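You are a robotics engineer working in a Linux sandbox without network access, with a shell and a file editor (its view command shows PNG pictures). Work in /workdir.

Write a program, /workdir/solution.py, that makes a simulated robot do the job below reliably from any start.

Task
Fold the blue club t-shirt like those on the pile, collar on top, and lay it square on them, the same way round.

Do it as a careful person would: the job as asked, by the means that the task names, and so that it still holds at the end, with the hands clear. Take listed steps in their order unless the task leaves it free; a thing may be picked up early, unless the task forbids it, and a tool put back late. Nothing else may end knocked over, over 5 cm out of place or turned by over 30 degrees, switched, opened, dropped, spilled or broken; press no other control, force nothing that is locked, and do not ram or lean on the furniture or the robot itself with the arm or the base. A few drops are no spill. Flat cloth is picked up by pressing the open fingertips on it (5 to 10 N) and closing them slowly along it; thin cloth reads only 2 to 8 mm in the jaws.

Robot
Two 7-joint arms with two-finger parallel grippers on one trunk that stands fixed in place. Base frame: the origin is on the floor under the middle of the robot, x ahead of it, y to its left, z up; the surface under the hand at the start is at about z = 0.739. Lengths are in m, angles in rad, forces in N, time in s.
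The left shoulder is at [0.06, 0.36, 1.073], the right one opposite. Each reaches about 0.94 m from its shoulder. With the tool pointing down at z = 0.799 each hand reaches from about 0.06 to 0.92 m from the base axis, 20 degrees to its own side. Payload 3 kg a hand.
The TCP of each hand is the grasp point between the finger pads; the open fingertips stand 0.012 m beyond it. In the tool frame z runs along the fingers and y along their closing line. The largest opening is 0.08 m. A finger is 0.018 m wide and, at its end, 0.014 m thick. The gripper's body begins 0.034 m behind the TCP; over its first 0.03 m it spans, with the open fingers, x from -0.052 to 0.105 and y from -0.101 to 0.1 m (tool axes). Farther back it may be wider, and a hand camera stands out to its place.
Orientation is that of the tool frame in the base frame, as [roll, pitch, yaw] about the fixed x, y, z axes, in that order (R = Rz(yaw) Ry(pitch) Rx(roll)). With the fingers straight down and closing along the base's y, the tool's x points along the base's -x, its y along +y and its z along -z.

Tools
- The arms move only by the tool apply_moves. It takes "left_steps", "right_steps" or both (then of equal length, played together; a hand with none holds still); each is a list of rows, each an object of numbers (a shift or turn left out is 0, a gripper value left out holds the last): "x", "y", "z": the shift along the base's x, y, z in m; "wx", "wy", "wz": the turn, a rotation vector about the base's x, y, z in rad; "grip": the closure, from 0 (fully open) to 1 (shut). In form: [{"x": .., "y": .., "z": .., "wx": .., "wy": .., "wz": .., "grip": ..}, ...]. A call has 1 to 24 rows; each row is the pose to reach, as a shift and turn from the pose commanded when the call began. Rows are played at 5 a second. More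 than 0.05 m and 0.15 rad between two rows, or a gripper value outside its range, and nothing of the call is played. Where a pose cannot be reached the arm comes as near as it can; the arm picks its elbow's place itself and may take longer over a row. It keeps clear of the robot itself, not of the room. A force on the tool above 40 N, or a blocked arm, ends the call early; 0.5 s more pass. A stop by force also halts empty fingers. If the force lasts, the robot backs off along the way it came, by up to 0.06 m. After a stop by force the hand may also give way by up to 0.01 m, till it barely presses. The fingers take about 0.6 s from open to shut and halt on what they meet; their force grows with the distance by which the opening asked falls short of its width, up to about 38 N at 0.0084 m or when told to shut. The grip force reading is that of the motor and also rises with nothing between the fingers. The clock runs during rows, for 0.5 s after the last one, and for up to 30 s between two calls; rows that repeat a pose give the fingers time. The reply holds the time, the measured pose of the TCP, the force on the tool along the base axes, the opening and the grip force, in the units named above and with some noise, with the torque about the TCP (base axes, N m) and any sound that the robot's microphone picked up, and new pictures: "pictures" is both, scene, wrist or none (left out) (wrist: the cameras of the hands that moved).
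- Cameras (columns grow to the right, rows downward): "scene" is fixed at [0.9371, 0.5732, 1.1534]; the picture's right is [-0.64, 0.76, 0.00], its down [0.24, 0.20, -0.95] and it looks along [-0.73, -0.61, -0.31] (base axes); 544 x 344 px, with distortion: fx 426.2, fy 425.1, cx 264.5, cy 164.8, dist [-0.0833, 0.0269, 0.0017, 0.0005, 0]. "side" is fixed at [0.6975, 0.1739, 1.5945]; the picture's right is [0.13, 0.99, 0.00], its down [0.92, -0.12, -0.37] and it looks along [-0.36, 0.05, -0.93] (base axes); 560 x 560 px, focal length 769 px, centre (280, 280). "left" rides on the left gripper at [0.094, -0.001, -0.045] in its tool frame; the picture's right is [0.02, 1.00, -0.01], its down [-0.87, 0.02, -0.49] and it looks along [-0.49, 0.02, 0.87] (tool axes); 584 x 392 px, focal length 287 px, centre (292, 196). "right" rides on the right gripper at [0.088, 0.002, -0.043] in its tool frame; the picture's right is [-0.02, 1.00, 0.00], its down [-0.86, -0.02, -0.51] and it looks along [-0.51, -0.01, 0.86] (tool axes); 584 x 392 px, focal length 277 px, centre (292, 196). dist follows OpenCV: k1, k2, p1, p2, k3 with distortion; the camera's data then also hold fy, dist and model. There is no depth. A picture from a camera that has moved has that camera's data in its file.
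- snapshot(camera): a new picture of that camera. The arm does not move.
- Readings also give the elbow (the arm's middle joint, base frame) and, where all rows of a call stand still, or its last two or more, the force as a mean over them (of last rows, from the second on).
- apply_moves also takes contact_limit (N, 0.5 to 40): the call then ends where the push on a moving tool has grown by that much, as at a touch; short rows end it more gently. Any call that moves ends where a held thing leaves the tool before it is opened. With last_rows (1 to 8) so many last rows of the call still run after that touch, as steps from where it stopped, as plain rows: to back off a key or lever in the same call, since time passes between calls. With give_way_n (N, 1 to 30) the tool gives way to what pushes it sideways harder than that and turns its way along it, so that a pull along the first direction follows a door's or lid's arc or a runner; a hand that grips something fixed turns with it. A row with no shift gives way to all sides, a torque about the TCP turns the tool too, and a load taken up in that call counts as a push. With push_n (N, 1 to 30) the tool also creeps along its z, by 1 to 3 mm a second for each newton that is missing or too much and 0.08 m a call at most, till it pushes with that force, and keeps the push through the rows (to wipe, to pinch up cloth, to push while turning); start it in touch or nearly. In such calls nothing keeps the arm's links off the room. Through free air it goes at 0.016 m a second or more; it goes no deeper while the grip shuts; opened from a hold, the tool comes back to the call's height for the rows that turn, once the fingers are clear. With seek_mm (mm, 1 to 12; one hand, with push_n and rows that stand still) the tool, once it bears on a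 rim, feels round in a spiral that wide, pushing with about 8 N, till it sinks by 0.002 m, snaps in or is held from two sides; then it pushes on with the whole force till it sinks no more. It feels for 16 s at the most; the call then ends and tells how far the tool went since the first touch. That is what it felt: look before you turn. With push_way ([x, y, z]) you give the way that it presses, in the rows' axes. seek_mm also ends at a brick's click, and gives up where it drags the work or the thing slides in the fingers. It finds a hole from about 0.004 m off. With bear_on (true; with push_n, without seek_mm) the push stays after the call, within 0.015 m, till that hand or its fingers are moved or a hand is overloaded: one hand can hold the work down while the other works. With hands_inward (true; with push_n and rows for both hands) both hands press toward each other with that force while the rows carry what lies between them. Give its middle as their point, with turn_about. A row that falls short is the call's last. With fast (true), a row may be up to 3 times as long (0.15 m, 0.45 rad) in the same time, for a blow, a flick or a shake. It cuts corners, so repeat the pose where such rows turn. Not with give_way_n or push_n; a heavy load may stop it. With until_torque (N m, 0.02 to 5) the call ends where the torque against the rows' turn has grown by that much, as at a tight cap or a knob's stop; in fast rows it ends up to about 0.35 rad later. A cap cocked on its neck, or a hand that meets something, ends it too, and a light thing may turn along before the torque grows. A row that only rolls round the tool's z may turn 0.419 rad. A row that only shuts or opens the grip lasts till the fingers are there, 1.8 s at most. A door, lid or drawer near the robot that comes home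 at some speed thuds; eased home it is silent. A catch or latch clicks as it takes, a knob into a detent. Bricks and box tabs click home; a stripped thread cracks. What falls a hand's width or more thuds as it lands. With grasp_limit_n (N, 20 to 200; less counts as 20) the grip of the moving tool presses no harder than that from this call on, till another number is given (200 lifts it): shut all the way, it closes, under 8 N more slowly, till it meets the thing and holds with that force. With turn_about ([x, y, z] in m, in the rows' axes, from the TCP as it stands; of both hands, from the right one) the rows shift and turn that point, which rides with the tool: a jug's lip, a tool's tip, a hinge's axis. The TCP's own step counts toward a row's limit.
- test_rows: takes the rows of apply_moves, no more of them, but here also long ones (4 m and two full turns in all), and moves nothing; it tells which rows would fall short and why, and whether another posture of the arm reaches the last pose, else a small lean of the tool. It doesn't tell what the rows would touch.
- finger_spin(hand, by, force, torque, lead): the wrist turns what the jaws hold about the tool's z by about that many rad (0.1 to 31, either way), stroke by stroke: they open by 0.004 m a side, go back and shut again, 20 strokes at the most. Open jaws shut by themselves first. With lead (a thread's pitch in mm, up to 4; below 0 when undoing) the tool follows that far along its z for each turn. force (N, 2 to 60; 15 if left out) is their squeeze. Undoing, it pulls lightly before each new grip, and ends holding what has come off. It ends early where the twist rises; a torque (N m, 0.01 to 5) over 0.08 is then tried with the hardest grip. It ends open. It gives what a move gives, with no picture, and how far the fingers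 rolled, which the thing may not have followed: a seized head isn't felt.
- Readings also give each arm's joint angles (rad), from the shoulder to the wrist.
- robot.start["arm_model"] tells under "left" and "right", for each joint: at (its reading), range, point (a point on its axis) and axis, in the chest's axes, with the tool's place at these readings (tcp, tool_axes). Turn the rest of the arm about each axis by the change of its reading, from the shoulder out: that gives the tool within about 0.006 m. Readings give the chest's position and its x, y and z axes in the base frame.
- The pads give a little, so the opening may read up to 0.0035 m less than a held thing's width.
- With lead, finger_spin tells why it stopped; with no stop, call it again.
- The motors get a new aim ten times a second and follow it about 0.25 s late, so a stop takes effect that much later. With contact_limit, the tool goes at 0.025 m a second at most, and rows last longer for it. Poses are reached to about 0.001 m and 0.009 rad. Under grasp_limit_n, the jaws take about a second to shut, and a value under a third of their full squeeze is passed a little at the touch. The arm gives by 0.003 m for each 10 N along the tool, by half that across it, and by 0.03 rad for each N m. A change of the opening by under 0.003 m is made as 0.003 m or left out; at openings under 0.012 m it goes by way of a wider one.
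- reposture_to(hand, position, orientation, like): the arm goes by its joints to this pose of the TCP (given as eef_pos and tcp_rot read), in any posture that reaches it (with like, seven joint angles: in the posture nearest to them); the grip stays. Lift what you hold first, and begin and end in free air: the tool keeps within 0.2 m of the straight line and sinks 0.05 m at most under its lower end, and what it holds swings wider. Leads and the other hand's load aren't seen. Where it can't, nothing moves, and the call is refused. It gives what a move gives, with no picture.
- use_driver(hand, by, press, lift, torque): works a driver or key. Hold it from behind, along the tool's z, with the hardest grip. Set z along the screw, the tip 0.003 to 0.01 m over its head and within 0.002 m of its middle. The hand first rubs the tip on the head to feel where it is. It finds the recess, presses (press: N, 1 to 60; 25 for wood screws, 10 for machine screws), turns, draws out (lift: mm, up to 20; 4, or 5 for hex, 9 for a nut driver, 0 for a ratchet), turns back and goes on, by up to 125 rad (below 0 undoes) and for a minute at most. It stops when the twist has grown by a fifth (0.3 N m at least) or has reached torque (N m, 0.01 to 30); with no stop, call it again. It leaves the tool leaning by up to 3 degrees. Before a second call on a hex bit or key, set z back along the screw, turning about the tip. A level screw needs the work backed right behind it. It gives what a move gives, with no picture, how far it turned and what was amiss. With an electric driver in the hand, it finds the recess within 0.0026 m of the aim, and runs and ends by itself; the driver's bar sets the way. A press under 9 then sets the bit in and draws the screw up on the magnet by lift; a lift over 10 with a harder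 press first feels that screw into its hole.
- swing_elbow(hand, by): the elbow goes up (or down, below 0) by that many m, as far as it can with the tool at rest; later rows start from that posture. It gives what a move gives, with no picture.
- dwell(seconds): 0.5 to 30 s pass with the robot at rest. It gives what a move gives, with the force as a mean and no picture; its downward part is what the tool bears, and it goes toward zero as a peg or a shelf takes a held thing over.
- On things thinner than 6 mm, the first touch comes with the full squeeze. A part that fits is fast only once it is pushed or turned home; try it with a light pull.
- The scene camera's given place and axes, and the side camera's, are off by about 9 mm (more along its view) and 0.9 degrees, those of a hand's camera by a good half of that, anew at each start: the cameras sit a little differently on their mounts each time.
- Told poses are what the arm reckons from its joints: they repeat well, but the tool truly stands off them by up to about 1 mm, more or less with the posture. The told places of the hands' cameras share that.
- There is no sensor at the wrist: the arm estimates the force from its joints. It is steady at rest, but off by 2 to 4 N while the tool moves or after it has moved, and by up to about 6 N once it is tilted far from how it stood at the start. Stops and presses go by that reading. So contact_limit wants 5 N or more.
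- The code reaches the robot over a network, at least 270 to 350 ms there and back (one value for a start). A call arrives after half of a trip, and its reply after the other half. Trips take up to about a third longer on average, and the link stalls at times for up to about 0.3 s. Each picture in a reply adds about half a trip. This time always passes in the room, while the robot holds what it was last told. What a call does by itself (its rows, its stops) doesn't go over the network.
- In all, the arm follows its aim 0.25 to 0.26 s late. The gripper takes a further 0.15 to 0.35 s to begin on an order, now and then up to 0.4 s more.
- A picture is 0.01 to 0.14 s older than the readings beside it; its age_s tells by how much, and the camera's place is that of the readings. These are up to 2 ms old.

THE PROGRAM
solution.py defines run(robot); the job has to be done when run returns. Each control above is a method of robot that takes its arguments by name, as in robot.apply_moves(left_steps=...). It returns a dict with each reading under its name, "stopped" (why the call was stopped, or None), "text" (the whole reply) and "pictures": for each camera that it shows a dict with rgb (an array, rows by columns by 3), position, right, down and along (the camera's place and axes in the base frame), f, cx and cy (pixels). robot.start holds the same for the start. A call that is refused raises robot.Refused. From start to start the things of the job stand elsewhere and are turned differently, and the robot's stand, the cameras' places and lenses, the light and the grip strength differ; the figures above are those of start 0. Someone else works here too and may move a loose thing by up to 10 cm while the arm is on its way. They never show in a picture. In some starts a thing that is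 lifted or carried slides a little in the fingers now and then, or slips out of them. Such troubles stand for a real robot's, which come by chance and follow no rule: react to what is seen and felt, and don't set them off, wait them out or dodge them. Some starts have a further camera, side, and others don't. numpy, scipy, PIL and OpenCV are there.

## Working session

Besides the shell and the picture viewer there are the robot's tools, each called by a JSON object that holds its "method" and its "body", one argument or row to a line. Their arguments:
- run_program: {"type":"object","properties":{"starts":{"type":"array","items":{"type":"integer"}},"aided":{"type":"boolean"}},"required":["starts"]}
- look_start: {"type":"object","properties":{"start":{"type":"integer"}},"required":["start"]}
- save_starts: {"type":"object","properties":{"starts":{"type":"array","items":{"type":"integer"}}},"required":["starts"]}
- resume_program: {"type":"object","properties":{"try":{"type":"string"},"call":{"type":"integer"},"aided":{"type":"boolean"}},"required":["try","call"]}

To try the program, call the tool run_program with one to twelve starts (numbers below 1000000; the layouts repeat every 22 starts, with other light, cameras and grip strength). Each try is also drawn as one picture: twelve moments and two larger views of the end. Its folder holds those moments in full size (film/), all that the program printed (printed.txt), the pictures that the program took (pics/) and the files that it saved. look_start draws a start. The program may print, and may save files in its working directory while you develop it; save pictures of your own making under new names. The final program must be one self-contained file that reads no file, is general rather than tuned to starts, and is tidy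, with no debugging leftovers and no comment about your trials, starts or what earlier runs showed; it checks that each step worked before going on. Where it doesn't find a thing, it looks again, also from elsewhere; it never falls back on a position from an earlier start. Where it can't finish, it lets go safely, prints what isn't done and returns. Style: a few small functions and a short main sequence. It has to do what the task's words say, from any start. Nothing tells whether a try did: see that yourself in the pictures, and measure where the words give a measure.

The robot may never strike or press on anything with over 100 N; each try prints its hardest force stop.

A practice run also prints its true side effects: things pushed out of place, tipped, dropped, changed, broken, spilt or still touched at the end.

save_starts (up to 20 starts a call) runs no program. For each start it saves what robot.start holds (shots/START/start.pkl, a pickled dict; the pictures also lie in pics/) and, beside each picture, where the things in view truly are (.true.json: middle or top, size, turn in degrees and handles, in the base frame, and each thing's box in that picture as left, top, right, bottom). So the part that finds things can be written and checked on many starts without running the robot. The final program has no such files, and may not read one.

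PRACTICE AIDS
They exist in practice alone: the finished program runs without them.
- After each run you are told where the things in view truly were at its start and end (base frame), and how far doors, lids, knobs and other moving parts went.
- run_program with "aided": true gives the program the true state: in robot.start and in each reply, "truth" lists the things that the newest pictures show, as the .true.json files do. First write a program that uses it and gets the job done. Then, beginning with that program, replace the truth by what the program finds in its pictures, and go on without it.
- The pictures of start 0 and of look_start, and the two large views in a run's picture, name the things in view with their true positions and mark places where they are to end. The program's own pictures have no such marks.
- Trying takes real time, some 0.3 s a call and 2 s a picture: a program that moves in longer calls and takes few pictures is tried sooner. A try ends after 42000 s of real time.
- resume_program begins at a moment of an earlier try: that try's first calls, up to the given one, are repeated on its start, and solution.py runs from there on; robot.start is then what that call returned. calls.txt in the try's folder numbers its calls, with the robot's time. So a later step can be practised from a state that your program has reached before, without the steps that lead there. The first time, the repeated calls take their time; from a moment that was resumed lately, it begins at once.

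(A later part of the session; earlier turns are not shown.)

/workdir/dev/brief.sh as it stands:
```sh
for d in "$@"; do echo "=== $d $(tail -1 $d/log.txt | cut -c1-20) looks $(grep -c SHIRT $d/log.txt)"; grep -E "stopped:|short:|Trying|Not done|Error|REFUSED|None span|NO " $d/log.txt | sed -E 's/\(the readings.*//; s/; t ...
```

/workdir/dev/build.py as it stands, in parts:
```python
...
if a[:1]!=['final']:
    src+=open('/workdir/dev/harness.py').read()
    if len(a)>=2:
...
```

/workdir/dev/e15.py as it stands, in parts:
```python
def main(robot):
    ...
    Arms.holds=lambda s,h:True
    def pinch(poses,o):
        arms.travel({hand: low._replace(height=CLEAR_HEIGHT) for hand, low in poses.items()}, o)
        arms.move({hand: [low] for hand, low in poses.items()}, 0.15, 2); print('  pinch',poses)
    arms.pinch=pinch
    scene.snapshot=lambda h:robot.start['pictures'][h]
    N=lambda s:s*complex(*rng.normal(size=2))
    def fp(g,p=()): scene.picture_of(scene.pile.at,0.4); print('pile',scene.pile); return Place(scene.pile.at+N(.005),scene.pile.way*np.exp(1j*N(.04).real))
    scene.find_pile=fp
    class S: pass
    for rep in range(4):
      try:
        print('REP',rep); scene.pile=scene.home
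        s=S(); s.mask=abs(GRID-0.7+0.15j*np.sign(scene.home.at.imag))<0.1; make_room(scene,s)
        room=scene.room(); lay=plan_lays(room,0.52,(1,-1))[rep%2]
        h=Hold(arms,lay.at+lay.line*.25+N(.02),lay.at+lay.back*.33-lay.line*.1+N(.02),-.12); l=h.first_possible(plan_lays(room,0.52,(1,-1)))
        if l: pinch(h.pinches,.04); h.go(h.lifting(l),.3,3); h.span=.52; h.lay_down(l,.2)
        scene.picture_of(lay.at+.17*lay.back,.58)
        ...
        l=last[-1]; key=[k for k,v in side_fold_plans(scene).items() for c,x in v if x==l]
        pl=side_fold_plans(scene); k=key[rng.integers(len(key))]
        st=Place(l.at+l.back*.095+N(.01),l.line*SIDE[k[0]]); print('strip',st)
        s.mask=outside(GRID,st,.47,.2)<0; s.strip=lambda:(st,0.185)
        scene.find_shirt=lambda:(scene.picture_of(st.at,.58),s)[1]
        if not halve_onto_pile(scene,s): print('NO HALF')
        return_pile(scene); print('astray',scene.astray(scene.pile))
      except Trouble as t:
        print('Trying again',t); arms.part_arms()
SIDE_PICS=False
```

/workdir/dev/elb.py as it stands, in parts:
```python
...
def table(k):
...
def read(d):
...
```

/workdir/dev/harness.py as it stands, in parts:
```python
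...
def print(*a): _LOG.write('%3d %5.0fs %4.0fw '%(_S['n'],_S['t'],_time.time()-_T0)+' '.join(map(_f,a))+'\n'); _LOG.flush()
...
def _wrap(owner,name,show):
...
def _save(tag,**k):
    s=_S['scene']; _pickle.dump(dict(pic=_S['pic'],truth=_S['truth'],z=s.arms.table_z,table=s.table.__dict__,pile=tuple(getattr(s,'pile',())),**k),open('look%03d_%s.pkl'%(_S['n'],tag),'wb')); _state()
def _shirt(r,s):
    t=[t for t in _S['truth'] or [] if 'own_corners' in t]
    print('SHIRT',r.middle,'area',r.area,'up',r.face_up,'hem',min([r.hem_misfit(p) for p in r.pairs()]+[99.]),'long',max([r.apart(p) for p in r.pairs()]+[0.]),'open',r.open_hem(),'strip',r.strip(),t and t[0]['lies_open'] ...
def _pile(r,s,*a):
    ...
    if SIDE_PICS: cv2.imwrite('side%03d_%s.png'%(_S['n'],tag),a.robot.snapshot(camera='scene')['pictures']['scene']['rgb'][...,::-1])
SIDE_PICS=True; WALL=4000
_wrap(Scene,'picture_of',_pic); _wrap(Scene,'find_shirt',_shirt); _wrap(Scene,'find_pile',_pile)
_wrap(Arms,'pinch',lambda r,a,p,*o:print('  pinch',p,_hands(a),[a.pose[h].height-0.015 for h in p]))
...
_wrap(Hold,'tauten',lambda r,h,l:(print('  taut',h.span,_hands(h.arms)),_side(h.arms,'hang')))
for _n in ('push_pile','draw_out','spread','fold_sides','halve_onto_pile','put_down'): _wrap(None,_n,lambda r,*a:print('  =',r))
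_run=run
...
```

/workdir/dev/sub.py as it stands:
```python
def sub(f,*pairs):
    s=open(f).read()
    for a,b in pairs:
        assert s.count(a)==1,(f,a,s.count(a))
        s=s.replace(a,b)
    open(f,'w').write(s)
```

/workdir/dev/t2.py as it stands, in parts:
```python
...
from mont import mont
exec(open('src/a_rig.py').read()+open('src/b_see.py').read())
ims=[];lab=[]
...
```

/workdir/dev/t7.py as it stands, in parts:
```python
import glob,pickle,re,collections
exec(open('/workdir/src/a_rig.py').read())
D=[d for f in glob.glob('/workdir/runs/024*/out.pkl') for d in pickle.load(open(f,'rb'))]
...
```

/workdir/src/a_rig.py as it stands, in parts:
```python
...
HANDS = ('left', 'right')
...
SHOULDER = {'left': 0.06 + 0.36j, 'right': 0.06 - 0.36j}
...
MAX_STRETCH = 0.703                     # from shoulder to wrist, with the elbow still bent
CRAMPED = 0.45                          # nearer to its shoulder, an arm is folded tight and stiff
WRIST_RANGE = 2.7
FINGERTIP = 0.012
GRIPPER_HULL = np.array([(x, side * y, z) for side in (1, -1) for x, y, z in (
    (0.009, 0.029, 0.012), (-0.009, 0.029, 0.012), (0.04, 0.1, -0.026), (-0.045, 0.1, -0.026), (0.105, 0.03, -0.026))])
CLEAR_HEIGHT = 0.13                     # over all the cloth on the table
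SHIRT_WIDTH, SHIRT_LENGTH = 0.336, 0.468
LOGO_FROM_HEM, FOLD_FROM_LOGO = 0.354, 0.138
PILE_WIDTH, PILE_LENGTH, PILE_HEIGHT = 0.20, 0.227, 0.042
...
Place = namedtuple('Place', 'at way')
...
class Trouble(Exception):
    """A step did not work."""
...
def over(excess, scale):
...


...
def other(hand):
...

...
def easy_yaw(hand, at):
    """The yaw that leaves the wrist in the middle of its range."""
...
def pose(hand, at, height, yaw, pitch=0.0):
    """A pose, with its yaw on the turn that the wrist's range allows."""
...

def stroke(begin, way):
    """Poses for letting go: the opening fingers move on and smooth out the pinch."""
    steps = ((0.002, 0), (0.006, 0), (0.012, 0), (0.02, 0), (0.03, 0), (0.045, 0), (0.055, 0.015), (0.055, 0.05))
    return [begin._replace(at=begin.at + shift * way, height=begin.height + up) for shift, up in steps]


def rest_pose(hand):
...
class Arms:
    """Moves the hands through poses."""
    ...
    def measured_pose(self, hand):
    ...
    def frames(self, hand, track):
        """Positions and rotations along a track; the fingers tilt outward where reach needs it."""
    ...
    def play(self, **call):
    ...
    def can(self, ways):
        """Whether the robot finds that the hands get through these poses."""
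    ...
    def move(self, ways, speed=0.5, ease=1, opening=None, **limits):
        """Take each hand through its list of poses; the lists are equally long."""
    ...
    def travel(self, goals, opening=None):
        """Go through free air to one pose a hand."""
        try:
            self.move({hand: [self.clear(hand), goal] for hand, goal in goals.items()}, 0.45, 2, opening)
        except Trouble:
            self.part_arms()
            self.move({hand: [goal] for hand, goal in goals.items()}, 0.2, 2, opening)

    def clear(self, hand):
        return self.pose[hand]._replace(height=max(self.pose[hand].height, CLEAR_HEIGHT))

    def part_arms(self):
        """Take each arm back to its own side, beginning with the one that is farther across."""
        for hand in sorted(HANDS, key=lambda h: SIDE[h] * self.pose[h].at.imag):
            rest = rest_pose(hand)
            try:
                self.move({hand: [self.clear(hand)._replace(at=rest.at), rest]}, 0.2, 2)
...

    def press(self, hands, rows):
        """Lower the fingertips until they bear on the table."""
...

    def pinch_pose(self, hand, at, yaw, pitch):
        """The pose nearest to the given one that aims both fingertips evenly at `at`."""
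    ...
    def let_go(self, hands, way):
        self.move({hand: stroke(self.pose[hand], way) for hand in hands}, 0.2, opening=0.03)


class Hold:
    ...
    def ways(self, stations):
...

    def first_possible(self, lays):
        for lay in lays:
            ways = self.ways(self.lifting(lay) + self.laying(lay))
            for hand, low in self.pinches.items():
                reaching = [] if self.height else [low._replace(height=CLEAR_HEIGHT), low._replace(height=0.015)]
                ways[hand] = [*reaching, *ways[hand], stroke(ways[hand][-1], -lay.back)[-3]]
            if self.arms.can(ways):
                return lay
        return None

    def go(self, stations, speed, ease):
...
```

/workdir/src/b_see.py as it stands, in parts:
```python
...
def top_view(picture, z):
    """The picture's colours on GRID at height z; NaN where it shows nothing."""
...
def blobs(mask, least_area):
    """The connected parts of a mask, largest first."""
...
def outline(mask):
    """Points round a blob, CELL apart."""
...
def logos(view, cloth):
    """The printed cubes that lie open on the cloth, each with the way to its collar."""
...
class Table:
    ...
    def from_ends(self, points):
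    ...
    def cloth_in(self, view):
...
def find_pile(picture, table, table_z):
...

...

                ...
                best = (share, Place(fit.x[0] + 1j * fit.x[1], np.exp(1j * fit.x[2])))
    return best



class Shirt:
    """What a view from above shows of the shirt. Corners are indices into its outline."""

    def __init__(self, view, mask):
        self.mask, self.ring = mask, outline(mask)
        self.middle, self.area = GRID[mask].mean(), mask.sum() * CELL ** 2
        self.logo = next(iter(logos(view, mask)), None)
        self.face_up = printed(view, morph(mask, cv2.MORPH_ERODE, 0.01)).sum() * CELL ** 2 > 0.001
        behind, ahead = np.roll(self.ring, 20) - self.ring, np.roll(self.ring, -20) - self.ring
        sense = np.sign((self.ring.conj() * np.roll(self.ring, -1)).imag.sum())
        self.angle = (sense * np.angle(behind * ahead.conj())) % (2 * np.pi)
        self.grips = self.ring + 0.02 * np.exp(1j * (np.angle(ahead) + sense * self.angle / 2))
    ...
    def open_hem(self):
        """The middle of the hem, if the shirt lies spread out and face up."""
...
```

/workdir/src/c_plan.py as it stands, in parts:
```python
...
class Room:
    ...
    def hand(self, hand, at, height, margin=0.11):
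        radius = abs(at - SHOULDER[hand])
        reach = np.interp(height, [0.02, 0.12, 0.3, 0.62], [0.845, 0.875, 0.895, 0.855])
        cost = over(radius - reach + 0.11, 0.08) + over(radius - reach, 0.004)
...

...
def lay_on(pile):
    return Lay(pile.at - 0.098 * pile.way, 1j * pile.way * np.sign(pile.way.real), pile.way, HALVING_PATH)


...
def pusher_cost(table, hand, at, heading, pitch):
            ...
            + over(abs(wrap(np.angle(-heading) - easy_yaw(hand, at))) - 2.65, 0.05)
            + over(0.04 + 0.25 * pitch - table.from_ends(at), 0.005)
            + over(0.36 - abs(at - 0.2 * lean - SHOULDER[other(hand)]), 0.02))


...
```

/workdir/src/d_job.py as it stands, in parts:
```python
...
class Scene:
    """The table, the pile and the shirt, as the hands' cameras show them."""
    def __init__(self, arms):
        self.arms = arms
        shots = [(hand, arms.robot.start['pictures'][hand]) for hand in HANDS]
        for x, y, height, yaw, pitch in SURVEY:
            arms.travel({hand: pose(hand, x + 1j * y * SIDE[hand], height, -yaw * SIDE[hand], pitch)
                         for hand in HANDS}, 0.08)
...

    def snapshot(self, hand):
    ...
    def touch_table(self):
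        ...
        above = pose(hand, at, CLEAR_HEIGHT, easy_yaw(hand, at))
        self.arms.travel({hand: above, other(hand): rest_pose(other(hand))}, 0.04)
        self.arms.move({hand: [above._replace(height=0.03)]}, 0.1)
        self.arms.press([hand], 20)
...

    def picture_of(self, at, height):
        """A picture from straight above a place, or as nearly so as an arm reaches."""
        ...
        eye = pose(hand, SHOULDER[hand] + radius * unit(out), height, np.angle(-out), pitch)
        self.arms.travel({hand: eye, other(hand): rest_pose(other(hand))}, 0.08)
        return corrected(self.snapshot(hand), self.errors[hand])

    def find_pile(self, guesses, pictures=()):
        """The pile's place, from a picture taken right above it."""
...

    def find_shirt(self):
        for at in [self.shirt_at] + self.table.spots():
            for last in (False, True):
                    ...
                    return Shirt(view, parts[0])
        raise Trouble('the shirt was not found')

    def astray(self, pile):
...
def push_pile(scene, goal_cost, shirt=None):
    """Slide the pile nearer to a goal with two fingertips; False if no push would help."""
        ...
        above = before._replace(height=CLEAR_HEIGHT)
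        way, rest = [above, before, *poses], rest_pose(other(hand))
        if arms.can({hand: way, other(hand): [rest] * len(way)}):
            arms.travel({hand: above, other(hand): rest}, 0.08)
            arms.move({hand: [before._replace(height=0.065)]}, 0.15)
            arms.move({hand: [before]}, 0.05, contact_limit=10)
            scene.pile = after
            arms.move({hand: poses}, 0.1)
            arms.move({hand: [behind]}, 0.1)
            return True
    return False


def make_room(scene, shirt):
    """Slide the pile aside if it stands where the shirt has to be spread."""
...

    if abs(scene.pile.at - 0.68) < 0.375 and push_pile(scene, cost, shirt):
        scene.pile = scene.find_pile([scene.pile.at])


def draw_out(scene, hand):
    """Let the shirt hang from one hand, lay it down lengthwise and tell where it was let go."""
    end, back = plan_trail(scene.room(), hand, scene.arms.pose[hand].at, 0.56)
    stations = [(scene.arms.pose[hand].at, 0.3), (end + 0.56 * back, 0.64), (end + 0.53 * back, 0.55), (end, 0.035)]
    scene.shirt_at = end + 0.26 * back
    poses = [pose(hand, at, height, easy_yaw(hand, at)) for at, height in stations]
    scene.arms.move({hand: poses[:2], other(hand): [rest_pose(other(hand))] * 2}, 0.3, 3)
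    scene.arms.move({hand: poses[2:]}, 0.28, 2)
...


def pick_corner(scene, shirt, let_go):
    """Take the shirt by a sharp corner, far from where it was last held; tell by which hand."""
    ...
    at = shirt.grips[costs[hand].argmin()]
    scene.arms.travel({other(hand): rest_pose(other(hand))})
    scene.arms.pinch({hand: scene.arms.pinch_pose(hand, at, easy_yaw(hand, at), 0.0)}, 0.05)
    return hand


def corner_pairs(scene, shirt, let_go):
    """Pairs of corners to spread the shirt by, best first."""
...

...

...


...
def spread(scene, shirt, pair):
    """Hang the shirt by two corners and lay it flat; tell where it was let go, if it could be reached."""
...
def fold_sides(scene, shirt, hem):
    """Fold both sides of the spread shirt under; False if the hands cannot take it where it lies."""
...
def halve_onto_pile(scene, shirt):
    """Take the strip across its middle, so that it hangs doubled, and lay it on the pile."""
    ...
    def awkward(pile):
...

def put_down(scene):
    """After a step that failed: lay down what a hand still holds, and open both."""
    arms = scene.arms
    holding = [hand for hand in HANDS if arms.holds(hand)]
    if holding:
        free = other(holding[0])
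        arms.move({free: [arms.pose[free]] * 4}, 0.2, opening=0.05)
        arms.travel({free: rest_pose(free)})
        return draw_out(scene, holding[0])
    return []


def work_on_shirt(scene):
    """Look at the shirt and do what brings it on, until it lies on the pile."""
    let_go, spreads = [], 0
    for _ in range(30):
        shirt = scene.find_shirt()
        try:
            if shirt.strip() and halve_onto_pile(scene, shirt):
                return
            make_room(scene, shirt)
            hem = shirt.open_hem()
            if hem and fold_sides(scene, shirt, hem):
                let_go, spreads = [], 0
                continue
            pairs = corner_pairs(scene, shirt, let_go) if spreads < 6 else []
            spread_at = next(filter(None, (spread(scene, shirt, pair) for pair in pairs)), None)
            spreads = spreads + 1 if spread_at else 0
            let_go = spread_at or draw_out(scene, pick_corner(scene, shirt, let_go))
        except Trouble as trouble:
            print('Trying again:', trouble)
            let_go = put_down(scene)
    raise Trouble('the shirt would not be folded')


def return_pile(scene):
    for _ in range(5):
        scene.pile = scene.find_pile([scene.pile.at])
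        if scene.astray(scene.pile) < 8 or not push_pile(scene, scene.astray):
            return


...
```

View /workdir/v/m.png

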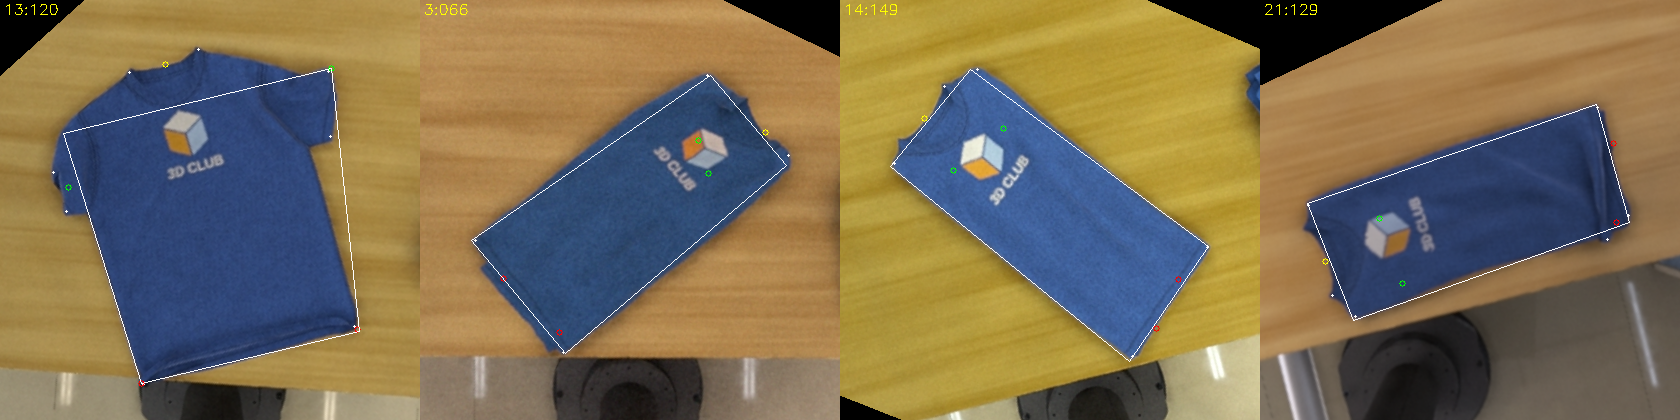

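```bash
cd /workdir && python3 - <<'E'
exec(open('dev/sub.py').read())
sub('src/a_rig.py',
("LOGO_FROM_HEM, FOLD_FROM_LOGO = 0.354, 0.138","LOGO_FROM_HEM, FOLD_FROM_LOGO = 0.354, 0.143"),
("CRAMPED = 0.45                          # nearer to its shoulder, an arm is folded tight and stiff\n",
 "REACH = 0.845                           # along the table, from under the shoulder\nCRAMPED = 0.45                          # any nearer, and the arm is folded tight and stiff\n"),
('''def stroke(begin, way):
    """Poses for letting go: the opening fingers move on and smooth out the pinch."""
    steps = ((0.002, 0), (0.006, 0), (0.012, 0), (0.02, 0), (0.03, 0), (0.045, 0), (0.055, 0.015), (0.055, 0.05))
''','''def stroke(hand, begin, way):
    """Poses for letting go: the opening fingers move on, as far as they reach, and smooth out the pinch."""
    steps = ((0.002, 0), (0.006, 0), (0.012, 0), (0.02, 0), (0.03, 0), (0.045, 0), (0.055, 0.015), (0.055, 0.05))
    way = way * np.mean(abs(begin.at + way * np.linspace(0, 0.055) - SHOULDER[hand]) < REACH + 0.015)
'''),
('''        except Trouble:
            self.part_arms()
            self.move({hand: [goal] for hand, goal in goals.items()}, 0.2, 2, opening)

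    def clear(self, hand):
        return self.pose[hand]._replace(height=max(self.pose[hand].height, CLEAR_HEIGHT))
''','''        except Trouble:
            self.park()
            self.move({hand: [goal] for hand, goal in goals.items()}, 0.2, 2, opening)

    def clear(self, hand, height=CLEAR_HEIGHT):
        return self.pose[hand]._replace(height=max(self.pose[hand].height, height))
'''),
("stroke(self.pose[hand], way)","stroke(hand, self.pose[hand], way)"),
("stroke(ways[hand][-1], -lay.back)","stroke(hand, ways[hand][-1], -lay.back)"),
("        for _ in range(5):\n            self.play(**{hand + '_steps': [{}] * rows","        for _ in range(8):\n            self.play(**{hand + '_steps': [{}] * rows"),
)
s=open('src/a_rig.py').read()
a=s.index("    def part_arms"); b=s.index("    def press(")
s=s[:a]+'''    def park(self):
        """Take each arm back to its own side and set its elbow upright, away from walls."""
        away = [hand for hand in HANDS if self.pose[hand] != rest_pose(hand)]
        low = [hand for hand in away if self.pose[hand].height < 0.18]
        if low:
            self.move({hand: [self.clear(hand, 0.2)] for hand in low}, 0.2, 2)
        for hand in sorted(away, key=lambda h: abs(self.pose[h].at - SHOULDER[h])):
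            rest = rest_pose(hand)
            places, axes = self.frames(hand, np.array([rest]))
            try:
                self.reading = self.robot.reposture_to(hand=hand, position=places[0].tolist(),
                                                       orientation=axes[0].as_euler('xyz').tolist(), like=REST_JOINTS)
                self.pose[hand] = self.measured_pose(hand)
            except self.robot.Refused:
                print('The', hand, 'arm goes back in the posture that it has.')
            self.move({hand: [rest]}, 0.2)

'''+s[b:]
s=s.replace("FINGERTIP = 0.012\n","REST_JOINTS = [0.1, -0.75, 0.0, 2.7, 0.0, 1.2, -1.47]\nFINGERTIP = 0.012\n")
open('src/a_rig.py','w').write(s)
sub('src/c_plan.py',
("np.interp(height, [0.02, 0.12, 0.3, 0.62], [0.845, 0.875, 0.895, 0.855])","REACH + np.interp(height, [0.02, 0.12, 0.3, 0.62], [0, 0.03, 0.05, 0.01])"),
("            + over(0.04 + 0.25 * pitch - table.from_ends(at), 0.005)\n","            + over(0.02 - table.from_ends(at), 0.005)\n"),
("pile.at - 0.098 * pile.way","pile.at - 0.094 * pile.way"))
sub('src/b_see.py',
('''    return best


''','''    return best


def lies_square(picture, table, table_z, pile):
    """Whether the topmost shirt has its print in the middle and keeps to the edges of the pile."""
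    view = top_view(picture, table_z + PILE_HEIGHT + 0.015)
    for stack in blobs(table.cloth_in(view), 0.035):
        ring = (outline(stack) - pile.at) / pile.way
        for logo in logos(view, stack):
            if (abs(logo.at - pile.at - 0.02 * pile.way) < 0.025 and abs(logo.way - pile.way) < 0.2
                    and abs(ring.real).max() < PILE_LENGTH / 2 + 0.025 and abs(ring.imag).max() < PILE_WIDTH / 2 + 0.025):
                return True
    return False

'''))
sub('src/d_job.py',
('''        shots = [(hand, arms.robot.start['pictures'][hand]) for hand in HANDS]
''','''        shots = [(hand, arms.robot.start['pictures'][hand]) for hand in HANDS]
        arms.park()
'''),
('''        self.arms.travel({hand: above, other(hand): rest_pose(other(hand))}, 0.04)
''','''        self.arms.park()
        self.arms.travel({hand: above}, 0.04)
'''),
('''        self.arms.travel({hand: eye, other(hand): rest_pose(other(hand))}, 0.08)
''','''        self.arms.park()
        self.arms.travel({hand: eye}, 0.08)
'''),
('''    def find_shirt(self):
''','''    def follow_pile(self):
        """Look at the pile again. Where somebody else has put it is where it belongs now."""
        share, pile = find_pile(self.picture_of(self.pile.at, 0.4), self.table, self.arms.table_z)
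        if share > 0.7:
            if abs(pile.at - self.pile.at) > 0.03:
                self.home = Place(self.home.at + pile.at - self.pile.at, self.home.way * pile.way / self.pile.way)
            self.pile = pile

    def stacked_neatly(self):
        return lies_square(self.picture_of(self.pile.at, 0.5), self.table, self.arms.table_z, self.pile)

    def find_shirt(self):
        """The shirt, or None if it is nowhere beside the pile."""
'''),
("        raise Trouble('the shirt was not found')\n","        return None\n"),
('''        way, rest = [above, before, *poses], rest_pose(other(hand))
        if arms.can({hand: way, other(hand): [rest] * len(way)}):
            arms.travel({hand: above, other(hand): rest}, 0.08)
            arms.move({hand: [before._replace(height=0.065)]}, 0.15)
            arms.move({hand: [before]}, 0.05, contact_limit=10)
            scene.pile = after
            arms.move({hand: poses}, 0.1)
            arms.move({hand: [behind]}, 0.1)
            return True
''','''        arms.park()
        if arms.can({hand: [above, before, *poses]}):
            arms.travel({hand: above}, 0.08)
            arms.move({hand: [before._replace(height=0.075)]}, 0.15)
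            arms.move({hand: [before]}, 0.05, contact_limit=10)
            try:
                arms.move({hand: poses}, 0.1)
                arms.move({hand: [behind]}, 0.1)
            finally:
                scene.pile = scene.find_pile([after.at])
            return True
'''),
('''    if abs(scene.pile.at - 0.68) < 0.375 and push_pile(scene, cost, shirt):
        scene.pile = scene.find_pile([scene.pile.at])
''','''    if abs(scene.pile.at - 0.68) < 0.375:
        push_pile(scene, cost, shirt)
'''),
("    stations = [(scene.arms.pose[hand].at, 0.3),","    stations = [(scene.arms.pose[hand].at, 0.4),"),
("    scene.arms.move({hand: poses[:2], other(hand): [rest_pose(other(hand))] * 2}, 0.3, 3)","    scene.arms.move({hand: poses[:2]}, 0.3, 3)"),
("    scene.arms.travel({other(hand): rest_pose(other(hand))})\n","    scene.arms.park()\n"),
('''def corner_pairs(''','''def pick_off_pile(scene):
    """Take a shirt that lies badly on the pile by a shoulder; tell by which hand."""
    hand = min(HANDS, key=lambda h: abs(abs(scene.pile.at - SHOULDER[h]) - 0.58))
    at = scene.pile.at + scene.pile.way * (0.06 + 0.055j) * 1j ** len(scene.arms.misses)
    low = scene.arms.pinch_pose(hand, at, easy_yaw(hand, at), 0.0)
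    scene.arms.park()
    scene.arms.pinch({hand: low._replace(height=low.height + PILE_HEIGHT + 0.01)}, 0.04)
    return hand


def corner_pairs('''),
('''    scene.pile = scene.find_pile([scene.pile.at])
    for enough in (2.5, 6, 10):
        if awkward(scene.pile) > enough and push_pile(scene, cost, shirt):
            scene.pile = scene.find_pile([scene.pile.at])
    strip = scene.find_shirt().strip()
''','''    for enough in (3, 8, 12):
        if awkward(scene.pile) > enough:
            push_pile(scene, cost, shirt)
    shirt = scene.find_shirt()
    strip = shirt and shirt.strip()
'''))
s=open('src/d_job.py').read()
s=s[:s.index("def put_down")]+'''def put_down(scene):
    """After a step that failed: lay down what a hand still holds, and tell where it was let go."""
    arms = scene.arms
    for hand in filter(arms.holds, HANDS):
        arms.move({other(hand): [arms.pose[other(hand)]] * 4}, 0.2, opening=0.05)
        try:
            arms.travel({other(hand): rest_pose(other(hand))})
            return draw_out(scene, hand)
        except Trouble:
            arms.park()
            return draw_out(scene, hand)
    return []


def unfold(scene, shirt, let_go, by_two):
    """Bring the shirt one step nearer to lying flat; tell where it was let go."""
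    for pair in corner_pairs(scene, shirt, let_go) if by_two else []:
        spread_at = spread(scene, shirt, pair)
        if spread_at:
            return spread_at
    return draw_out(scene, pick_corner(scene, shirt, let_go))


def work_on_shirt(scene):
    """Look at the shirt and do what brings it on, until it lies neatly on the pile."""
    let_go, two_handed, troubles = [], 0, 0
    for _ in range(60):
        try:
            scene.follow_pile()
            shirt = scene.find_shirt()
            if not shirt or (shirt.strip() and halve_onto_pile(scene, shirt)):
                if shirt and scene.stacked_neatly():
                    return
                let_go = draw_out(scene, pick_off_pile(scene))
                continue
            make_room(scene, shirt)
            hem = shirt.open_hem()
            two_handed = 0 if len(let_go) == 1 else two_handed + 1
            if hem and fold_sides(scene, shirt, hem):
                let_go = []
            else:
                let_go = unfold(scene, shirt, let_go, two_handed < 6 and troubles < 2)
            troubles = 0
        except Trouble as trouble:
            let_go, troubles = put_down(scene) or let_go, troubles + 1
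            if troubles > 6:
                raise
            print('Trying again:', trouble)
    raise Trouble('it would not lie neatly')


def return_pile(scene):
    """Slide the pile back to where it stood."""
    for _ in range(6):
        try:
            if scene.astray(scene.pile) < 6 or not push_pile(scene, scene.astray):
                break
        except Trouble:
            scene.follow_pile()
    if scene.astray(scene.pile) > 16:
        raise Trouble('no push would take it there')


def run(robot):
    arms = Arms(robot)
    try:
        scene = Scene(arms)
        for step, undone in ((work_on_shirt, 'The shirt is not folded on the pile:'),
                             (return_pile, 'The pile is not back in its place:')):
            try:
                step(scene)
            except Trouble as trouble:
                print(undone, trouble)
        arms.park()
    except Trouble as trouble:
        print('The job is not done:', trouble)
'''
open('src/d_job.py','w').write(s)
sub('src/a_rig.py',("    def first_possible(self, lays):\n","    def first_possible(self, lays):\n        if not self.height:\n            self.arms.park()\n"))
sub('dev/harness.py',
("SIDE_PICS=True; WALL=4000\n","""SIDE_PICS=False; WALL=4500
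def _neat(r,s):
    v=top_view(_S['pic'],s.arms.table_z+0.057); _save('stack_pile',at=s.pile.at)
    cv2.imwrite('side%03d_stack.png'%_S['n'],s.arms.robot.snapshot(camera='scene')['pictures']['scene']['rgb'][...,::-1])
    for b in blobs(s.table.cloth_in(v),0.035)[:1]:
        g=(outline(b)-s.pile.at)/s.pile.way; print('STACK',r,g.real.min(),g.real.max(),g.imag.min(),g.imag.max(),[Place((l.at-s.pile.at)/s.pile.way,l.way/s.pile.way) for l in logos(v,b)],[t['top_z']-s.arms.table_z for t in _S['truth'] or [] if 'top_z' in t])
_wrap(Scene,'stacked_neatly',_neat)
"""),
("def _shirt(r,s):\n","def _shirt(r,s):\n    if r is None: return print('NO SHIRT')\n"),
("'put_down')","'put_down','pick_off_pile','return_pile')"))
sub('dev/e15.py',("arms.part_arms()","arms.park()"),("    scene.find_pile=fp\n","    scene.find_pile=fp; scene.follow_pile=lambda:0\n"))
E
sed -i 's/|Not done|/|is not |goes back|/' dev/brief.sh; python3 dev/build.py dev/e15.py
```

```text
(no output)
```

{"method": "run_program", "body": {
  "starts": [1,4,5,6,8,9,11,18,24],
  "aided": true
}}

```text
start 1: the program ran to its end; ended at 1027 s after 433 calls; force stops 0; side effects: none; picture: runs/025_start1/film.png
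truly, at the start (base frame, m): blue club t-shirt middle [0.552, -0.111, 0.766], its own corners (two of the hem, then the upper outer ends) [[0.493, -0.056, 0.738], [0.528, -0.131, 0.741], [0.501, -0.181, 0.737], [0.545, -0.006, 0.737]], the middle of its top edge [0.627, -0.179, 0.746], 18% lying open; folded club t-shirt middle [0.468, -0.538, 0.767], turned -86.0 degrees; folded club t-shirt middle [0.482, -0.539, 0.747], turned -88.0 degrees
truly, at the end (base frame, m): blue club t-shirt middle [0.552, -0.111, 0.766], its own corners (two of the hem, then the upper outer ends) [[0.493, -0.056, 0.738], [0.528, -0.131, 0.741], [0.501, -0.181, 0.737], [0.545, -0.006, 0.737]], the middle of its top edge [0.627, -0.179, 0.746], 18% lying open

start 4: the program ran to its end; ended at 254 s after 125 calls; force stops 0; side effects: none; picture: runs/025_start4/film.png
truly, at the start (base frame, m): blue club t-shirt middle [0.557, 0.055, 0.762], its own corners (two of the hem, then the upper outer ends) [[0.478, 0.07, 0.734], [0.548, 0.026, 0.737], [0.551, -0.031, 0.733], [0.495, 0.14, 0.733]], the middle of its top edge [0.657, 0.038, 0.742], 18% lying open; folded club t-shirt middle [0.412, -0.363, 0.763], turned -88.0 degrees; folded club t-shirt middle [0.426, -0.364, 0.743], turned -91.0 degrees
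truly, at the end (base frame, m): blue club t-shirt middle [0.557, 0.055, 0.762], its own corners (two of the hem, then the upper outer ends) [[0.478, 0.07, 0.734], [0.548, 0.026, 0.737], [0.551, -0.031, 0.733], [0.495, 0.14, 0.733]], the middle of its top edge [0.657, 0.038, 0.742], 18% lying open; folded club t-shirt middle [0.412, -0.363, 0.763], turned -88.0 degrees; folded club t-shirt middle [0.426, -0.364, 0.743], turned -91.0 degrees

start 5: the program ran to its end; ended at 883 s after 356 calls; force stops 0; side effects: none; picture: runs/025_start5/film.png
truly, at the start (base frame, m): blue club t-shirt middle [0.829, 0.027, 0.77], its own corners (two of the hem, then the upper outer ends) [[0.901, -0.009, 0.741], [0.845, 0.053, 0.744], [0.857, 0.108, 0.741], [0.865, -0.072, 0.741]], the middle of its top edge [0.737, 0.07, 0.749], 18% lying open; folded club t-shirt middle [0.854, 0.348, 0.771], turned 94.0 degrees; folded club t-shirt middle [0.841, 0.352, 0.75], turned 92.0 degrees
truly, at the end (base frame, m): blue club t-shirt middle [0.829, 0.026, 0.769], its own corners (two of the hem, then the upper outer ends) [[0.901, -0.009, 0.741], [0.846, 0.053, 0.744], [0.857, 0.108, 0.741], [0.865, -0.072, 0.741]], the middle of its top edge [0.737, 0.07, 0.749], 18% lying open

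start 6: the program ran to its end; ended at 1018 s after 449 calls; force stops 0; side effects: none; picture: runs/025_start6/film.png
truly, at the start (base frame, m): blue club t-shirt middle [0.717, -0.053, 0.766], its own corners (two of the hem, then the upper outer ends) [[0.651, -0.007, 0.738], [0.696, -0.076, 0.741], [0.675, -0.129, 0.737], [0.697, 0.05, 0.737]], the middle of its top edge [0.801, -0.112, 0.745], 18% lying open; folded club t-shirt middle [0.68, -0.377, 0.767], turned -79.0 degrees; folded club t-shirt middle [0.692, -0.383, 0.746], turned -82.0 degrees
truly, at the end (base frame, m): blue club t-shirt middle [0.717, -0.054, 0.766], its own corners (two of the hem, then the upper outer ends) [[0.651, -0.007, 0.738], [0.696, -0.076, 0.741], [0.675, -0.129, 0.737], [0.697, 0.05, 0.737]], the middle of its top edge [0.801, -0.112, 0.745], 18% lying open

start 8: the program ran to its end; ended at 1058 s after 456 calls; force stops 0; side effects: none; picture: runs/025_start8/film.png
truly, at the start (base frame, m): blue club t-shirt middle [0.552, 0.139, 0.761], its own corners (two of the hem, then the upper outer ends) [[0.473, 0.156, 0.732], [0.542, 0.11, 0.735], [0.544, 0.053, 0.732], [0.492, 0.226, 0.732]], the middle of its top edge [0.652, 0.119, 0.74], 18% lying open; folded club t-shirt middle [0.587, -0.272, 0.762], turned -105.0 degrees; folded club t-shirt middle [0.593, -0.277, 0.741], turned -108.0 degrees
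truly, at the end (base frame, m): blue club t-shirt middle [0.552, 0.139, 0.761], its own corners (two of the hem, then the upper outer ends) [[0.473, 0.156, 0.732], [0.542, 0.11, 0.735], [0.544, 0.053, 0.732], [0.492, 0.226, 0.732]], the middle of its top edge [0.652, 0.119, 0.74], 18% lying open; folded club t-shirt middle [0.587, -0.272, 0.762], turned -105.0 degrees; folded club t-shirt middle [0.593, -0.277, 0.741], turned -108.0 degrees

start 9: the program ran to its end; ended at 804 s after 332 calls; force stops 0; side effects: none; picture: runs/025_start9/film.png
truly, at the start (base frame, m): blue club t-shirt middle [0.497, 0.12, 0.763], its own corners (two of the hem, then the upper outer ends) [[0.436, 0.172, 0.735], [0.475, 0.099, 0.738], [0.45, 0.048, 0.734], [0.485, 0.224, 0.734]], the middle of its top edge [0.576, 0.055, 0.742], 18% lying open; folded club t-shirt middle [0.615, -0.188, 0.764], turned -101.0 degrees; folded club t-shirt middle [0.623, -0.204, 0.743], turned -104.0 degrees
truly, at the end (base frame, m): blue club t-shirt middle [0.497, 0.12, 0.763], its own corners (two of the hem, then the upper outer ends) [[0.436, 0.172, 0.735], [0.475, 0.099, 0.738], [0.45, 0.048, 0.734], [0.485, 0.224, 0.734]], the middle of its top edge [0.576, 0.055, 0.742], 18% lying open; folded club t-shirt middle [0.615, -0.188, 0.764], turned -101.0 degrees; folded club t-shirt middle [0.623, -0.204, 0.743], turned -104.0 degrees

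start 11: the program ran to its end; ended at 146 s after 69 calls; force stops 0; side effects: none; picture: runs/025_start11/film.png
truly, at the start (base frame, m): blue club t-shirt middle [0.856, -0.018, 0.772], its own corners (two of the hem, then the upper outer ends) [[0.793, 0.031, 0.744], [0.834, -0.04, 0.747], [0.811, -0.092, 0.743], [0.841, 0.086, 0.743]], the middle of its top edge [0.937, -0.08, 0.752], 18% lying open; folded club t-shirt middle [0.676, -0.295, 0.773], turned -80.0 degrees; folded club t-shirt middle [0.688, -0.298, 0.753], turned -82.0 degrees
truly, at the end (base frame, m): blue club t-shirt middle [0.856, -0.018, 0.772], its own corners (two of the hem, then the upper outer ends) [[0.793, 0.031, 0.744], [0.834, -0.04, 0.747], [0.811, -0.092, 0.743], [0.841, 0.086, 0.743]], the middle of its top edge [0.937, -0.08, 0.752], 18% lying open; folded club t-shirt middle [0.676, -0.295, 0.773], turned -80.0 degrees; folded club t-shirt middle [0.688, -0.298, 0.753], turned -82.0 degrees

start 18: the program ran to its end; ended at 811 s after 384 calls; force stops 0; side effects: none; picture: runs/025_start18/film.png
truly, at the start (base frame, m): blue club t-shirt middle [0.561, -0.061, 0.774], its own corners (two of the hem, then the upper outer ends) [[0.481, -0.069, 0.745], [0.56, -0.092, 0.748], [0.579, -0.145, 0.745], [0.477, 0.003, 0.745]], the middle of its top edge [0.662, -0.049, 0.753], 18% lying open; folded club t-shirt middle [0.505, -0.353, 0.775], turned -78.0 degrees; folded club t-shirt middle [0.519, -0.352, 0.754], turned -80.0 degrees
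truly, at the end (base frame, m): blue club t-shirt middle [0.561, -0.061, 0.774], its own corners (two of the hem, then the upper outer ends) [[0.481, -0.069, 0.745], [0.56, -0.092, 0.748], [0.579, -0.145, 0.745], [0.477, 0.003, 0.745]], the middle of its top edge [0.662, -0.049, 0.753], 18% lying open; folded club t-shirt middle [0.505, -0.353, 0.775], turned -78.0 degrees; folded club t-shirt middle [0.519, -0.352, 0.754], turned -80.0 degrees

start 24: the program ran to its end; ended at 1020 s after 429 calls; force stops 0; side effects: none; picture: runs/025_start24/film.png
truly, at the start (base frame, m): blue club t-shirt middle [0.73, 0.012, 0.774], its own corners (two of the hem, then the upper outer ends) [[0.81, 0.004, 0.745], [0.737, 0.042, 0.748], [0.728, 0.098, 0.745], [0.8, -0.067, 0.745]], the middle of its top edge [0.629, 0.019, 0.753], 17% lying open; folded club t-shirt middle [0.682, 0.404, 0.775], turned 78.0 degrees; folded club t-shirt middle [0.674, 0.412, 0.754], turned 75.0 degrees
truly, at the end (base frame, m): blue club t-shirt middle [0.73, 0.012, 0.774], its own corners (two of the hem, then the upper outer ends) [[0.81, 0.004, 0.745], [0.737, 0.042, 0.748], [0.728, 0.098, 0.745], [0.8, -0.067, 0.745]], the middle of its top edge [0.629, 0.019, 0.753], 17% lying open
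```

```bash
cd /workdir && bash dev/brief.sh runs/025* ; grep -h astray runs/025*/log.txt | awk '{printf "%.0f ", $NF}'; python3 dev/elb.py runs/025*
```

```text
=== runs/025_start1 433  1027s  628w END looks 0
113 short: test_rows left  (row 8: the arm is stretched; short by 0.044 m and 0.593 rad
113 lay None span 0.145
113 NO HALF
199 short: test_rows left  (row 8: the arm is stretched; short by 0.024 m and 0.471 rad
199 lay None span 0.145
199 NO HALF
280 short: test_rows left  (row 8: the arm is stretched; short by 0.032 m and 0.524 rad
280 lay None span 0.145
280 NO HALF
433 short: test_rows left  (row 8: joint 5 at its end; short by 0.049 m and 0.052 rad
433 lay None span 0.145
433 NO HALF
=== runs/025_start11  69   146s   98w END looks 0
 66 REFUSED reposture_to it found no way there; nothing moved
 66 The right arm goes back in the posture that it has.
 67 short: apply_moves right hand  (row 7: meet the other arm; short by 0.024 m and 0.052 rad)
 67 Trying again an arm fell short
 68 REFUSED reposture_to it found no way there; nothing moved
 68 The right arm goes back in the posture that it has.
 69 short: apply_moves right hand  (row 1: meet the other arm; short by 0.035 m and 0.087 rad)
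    print('Trying again',t); arms.park()
=== runs/025_start18 384   811s  529w END looks 0
 75 short: test_rows left  (row 2: meet the other arm; short by 0.152 m and 0.279 rad
291 Trying again no push would take it there
381 REFUSED reposture_to it found no way there; nothing moved
381 The right arm goes back in the posture that it has.
382 short: apply_moves right hand  (row 6: meet the other arm; short by 0.034 m and 0.07 rad)
382 Trying again an arm fell short
383 REFUSED reposture_to it found no way there; nothing moved
383 The right arm goes back in the posture that it has.
384 short: apply_moves right hand  (row 1: meet the other arm; short by 0.033 m and 0.07 rad)
    print('Trying again',t); arms.park()
=== runs/025_start24 429  1020s  624w END looks 0
114 short: test_rows right  (row 12: the arm is stretched; short by 0.034 m and 0.541 rad
114 lay None span 0.145
114 NO HALF
195 short: test_rows right  (row 11: the arm is stretched; short by 0.05 m and 0.332 rad
195 lay None span 0.145
195 NO HALF
348 short: test_rows right  (row 11: joint 3, 5 at its end; short by 0.034 m and 0.227 rad
348 lay None span 0.145
348 NO HALF
429 short: test_rows right  (row 12: the arm is stretched; short by 0.015 m and 0.454 rad
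429 lay None span 0.145
429 NO HALF
=== runs/025_start4 125   254s  175w END looks 0
 74 short: test_rows left  (row 2: meet the other arm; short by 0.1 m and 0.209 rad
124 short: apply_moves left hand  (row 1: meet the other arm; short by 0.015 m and 0.0 rad)
124 Trying again an arm fell short
125 short: apply_moves left hand  (row 2: meet the other arm; short by 0.027 m and 0.0 rad)
125 short: apply_moves right hand  (row 2: meet the other arm; short by 0.011 m and 0.0 rad)
    print('Trying again',t); arms.park()
=== runs/025_start5 356   883s  639w END looks 0
113 short: test_rows right  (row 11: the arm is stretched; short by 0.037 m and 0.14 rad
113 lay None span 0.145
113 NO HALF
194 short: test_rows right  (row 11: the arm is stretched; short by 0.019 m and 0.262 rad
194 lay None span 0.145
194 NO HALF
275 short: test_rows right  (row 11: joint 2 at its end; short by 0.01 m and 0.14 rad
275 lay None span 0.145
275 NO HALF
356 short: test_rows right  (row 12: the arm is stretched; short by 0.042 m and 0.052 rad
356 lay None span 0.145
356 NO HALF
=== runs/025_start6 449  1017s  624w END looks 0
118 short: test_rows left  (row 2: meet the other arm; short by 0.005 m and 0.017 rad
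118 lay None span 0.145
118 NO HALF
205 short: test_rows left  (row 8: the arm is stretched; short by 0.006 m and 0.035 rad
205 lay None span 0.145
205 NO HALF
275 Trying again no push would take it there
362 short: test_rows left  (row 8: the arm is stretched; short by 0.094 m and 0.471 rad
362 lay None span 0.145
362 NO HALF
449 short: test_rows left  (row 8: the arm is stretched; short by 0.08 m and 0.436 rad
449 lay None span 0.145
=== runs/025_start8 456  1058s  645w END looks 0
=== runs/025_start9 332   803s  494w END looks 0
1 4 13 2 1 5 6 9 2 5 0 8 1 1 0 1 3 1 1 1 3 1 2 1 1 1 s/025_start1 left shoulder 0.23 elbow [(388, 0.19), (149, 0.19), (387, 0.19), (206, 0.19)] wrist [(120, 0.15), (206, 0.15)]
/025_start11 left shoulder 0.40 elbow [(50, 0.33), (49, 0.33), (52, 0.33), (51, 0.33)] wrist [(49, 0.25), (51, 0.25)]
/025_start18 left shoulder 0.24 elbow [(208, 0.21), (161, 0.22), (59, 0.22), (319, 0.22)] wrist [(129, 0.18), (128, 0.18)]
/025_start24 right shoulder 0.30 elbow [(21, 0.26), (20, 0.26), (19, 0.26), (345, 0.26)] wrist [(301, 0.2), (382, 0.2)]
s/025_start4 left shoulder 0.31 elbow [(20, 0.28), (19, 0.28), (39, 0.29), (38, 0.29)] wrist [(39, 0.26), (38, 0.26)]
s/025_start5 right shoulder 0.22 elbow [(110, 0.17), (272, 0.18), (353, 0.18), (191, 0.19)] wrist [(120, 0.17), (119, 0.17)]
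s/025_start6 left shoulder 0.41 elbow [(72, 0.23), (73, 0.24), (74, 0.29), (75, 0.29)] wrist [(73, 0.23), (72, 0.23)]
s/025_start8 left shoulder 0.26 elbow [(343, 0.19), (233, 0.19), (447, 0.2), (71, 0.2)] wrist [(299, 0.27), (85, 0.27)]
s/025_start9 left shoulder 0.36 elbow [(324, 0.29), (244, 0.3), (177, 0.3), (98, 0.3)] wrist [(130, 0.22), (129, 0.23)]
```

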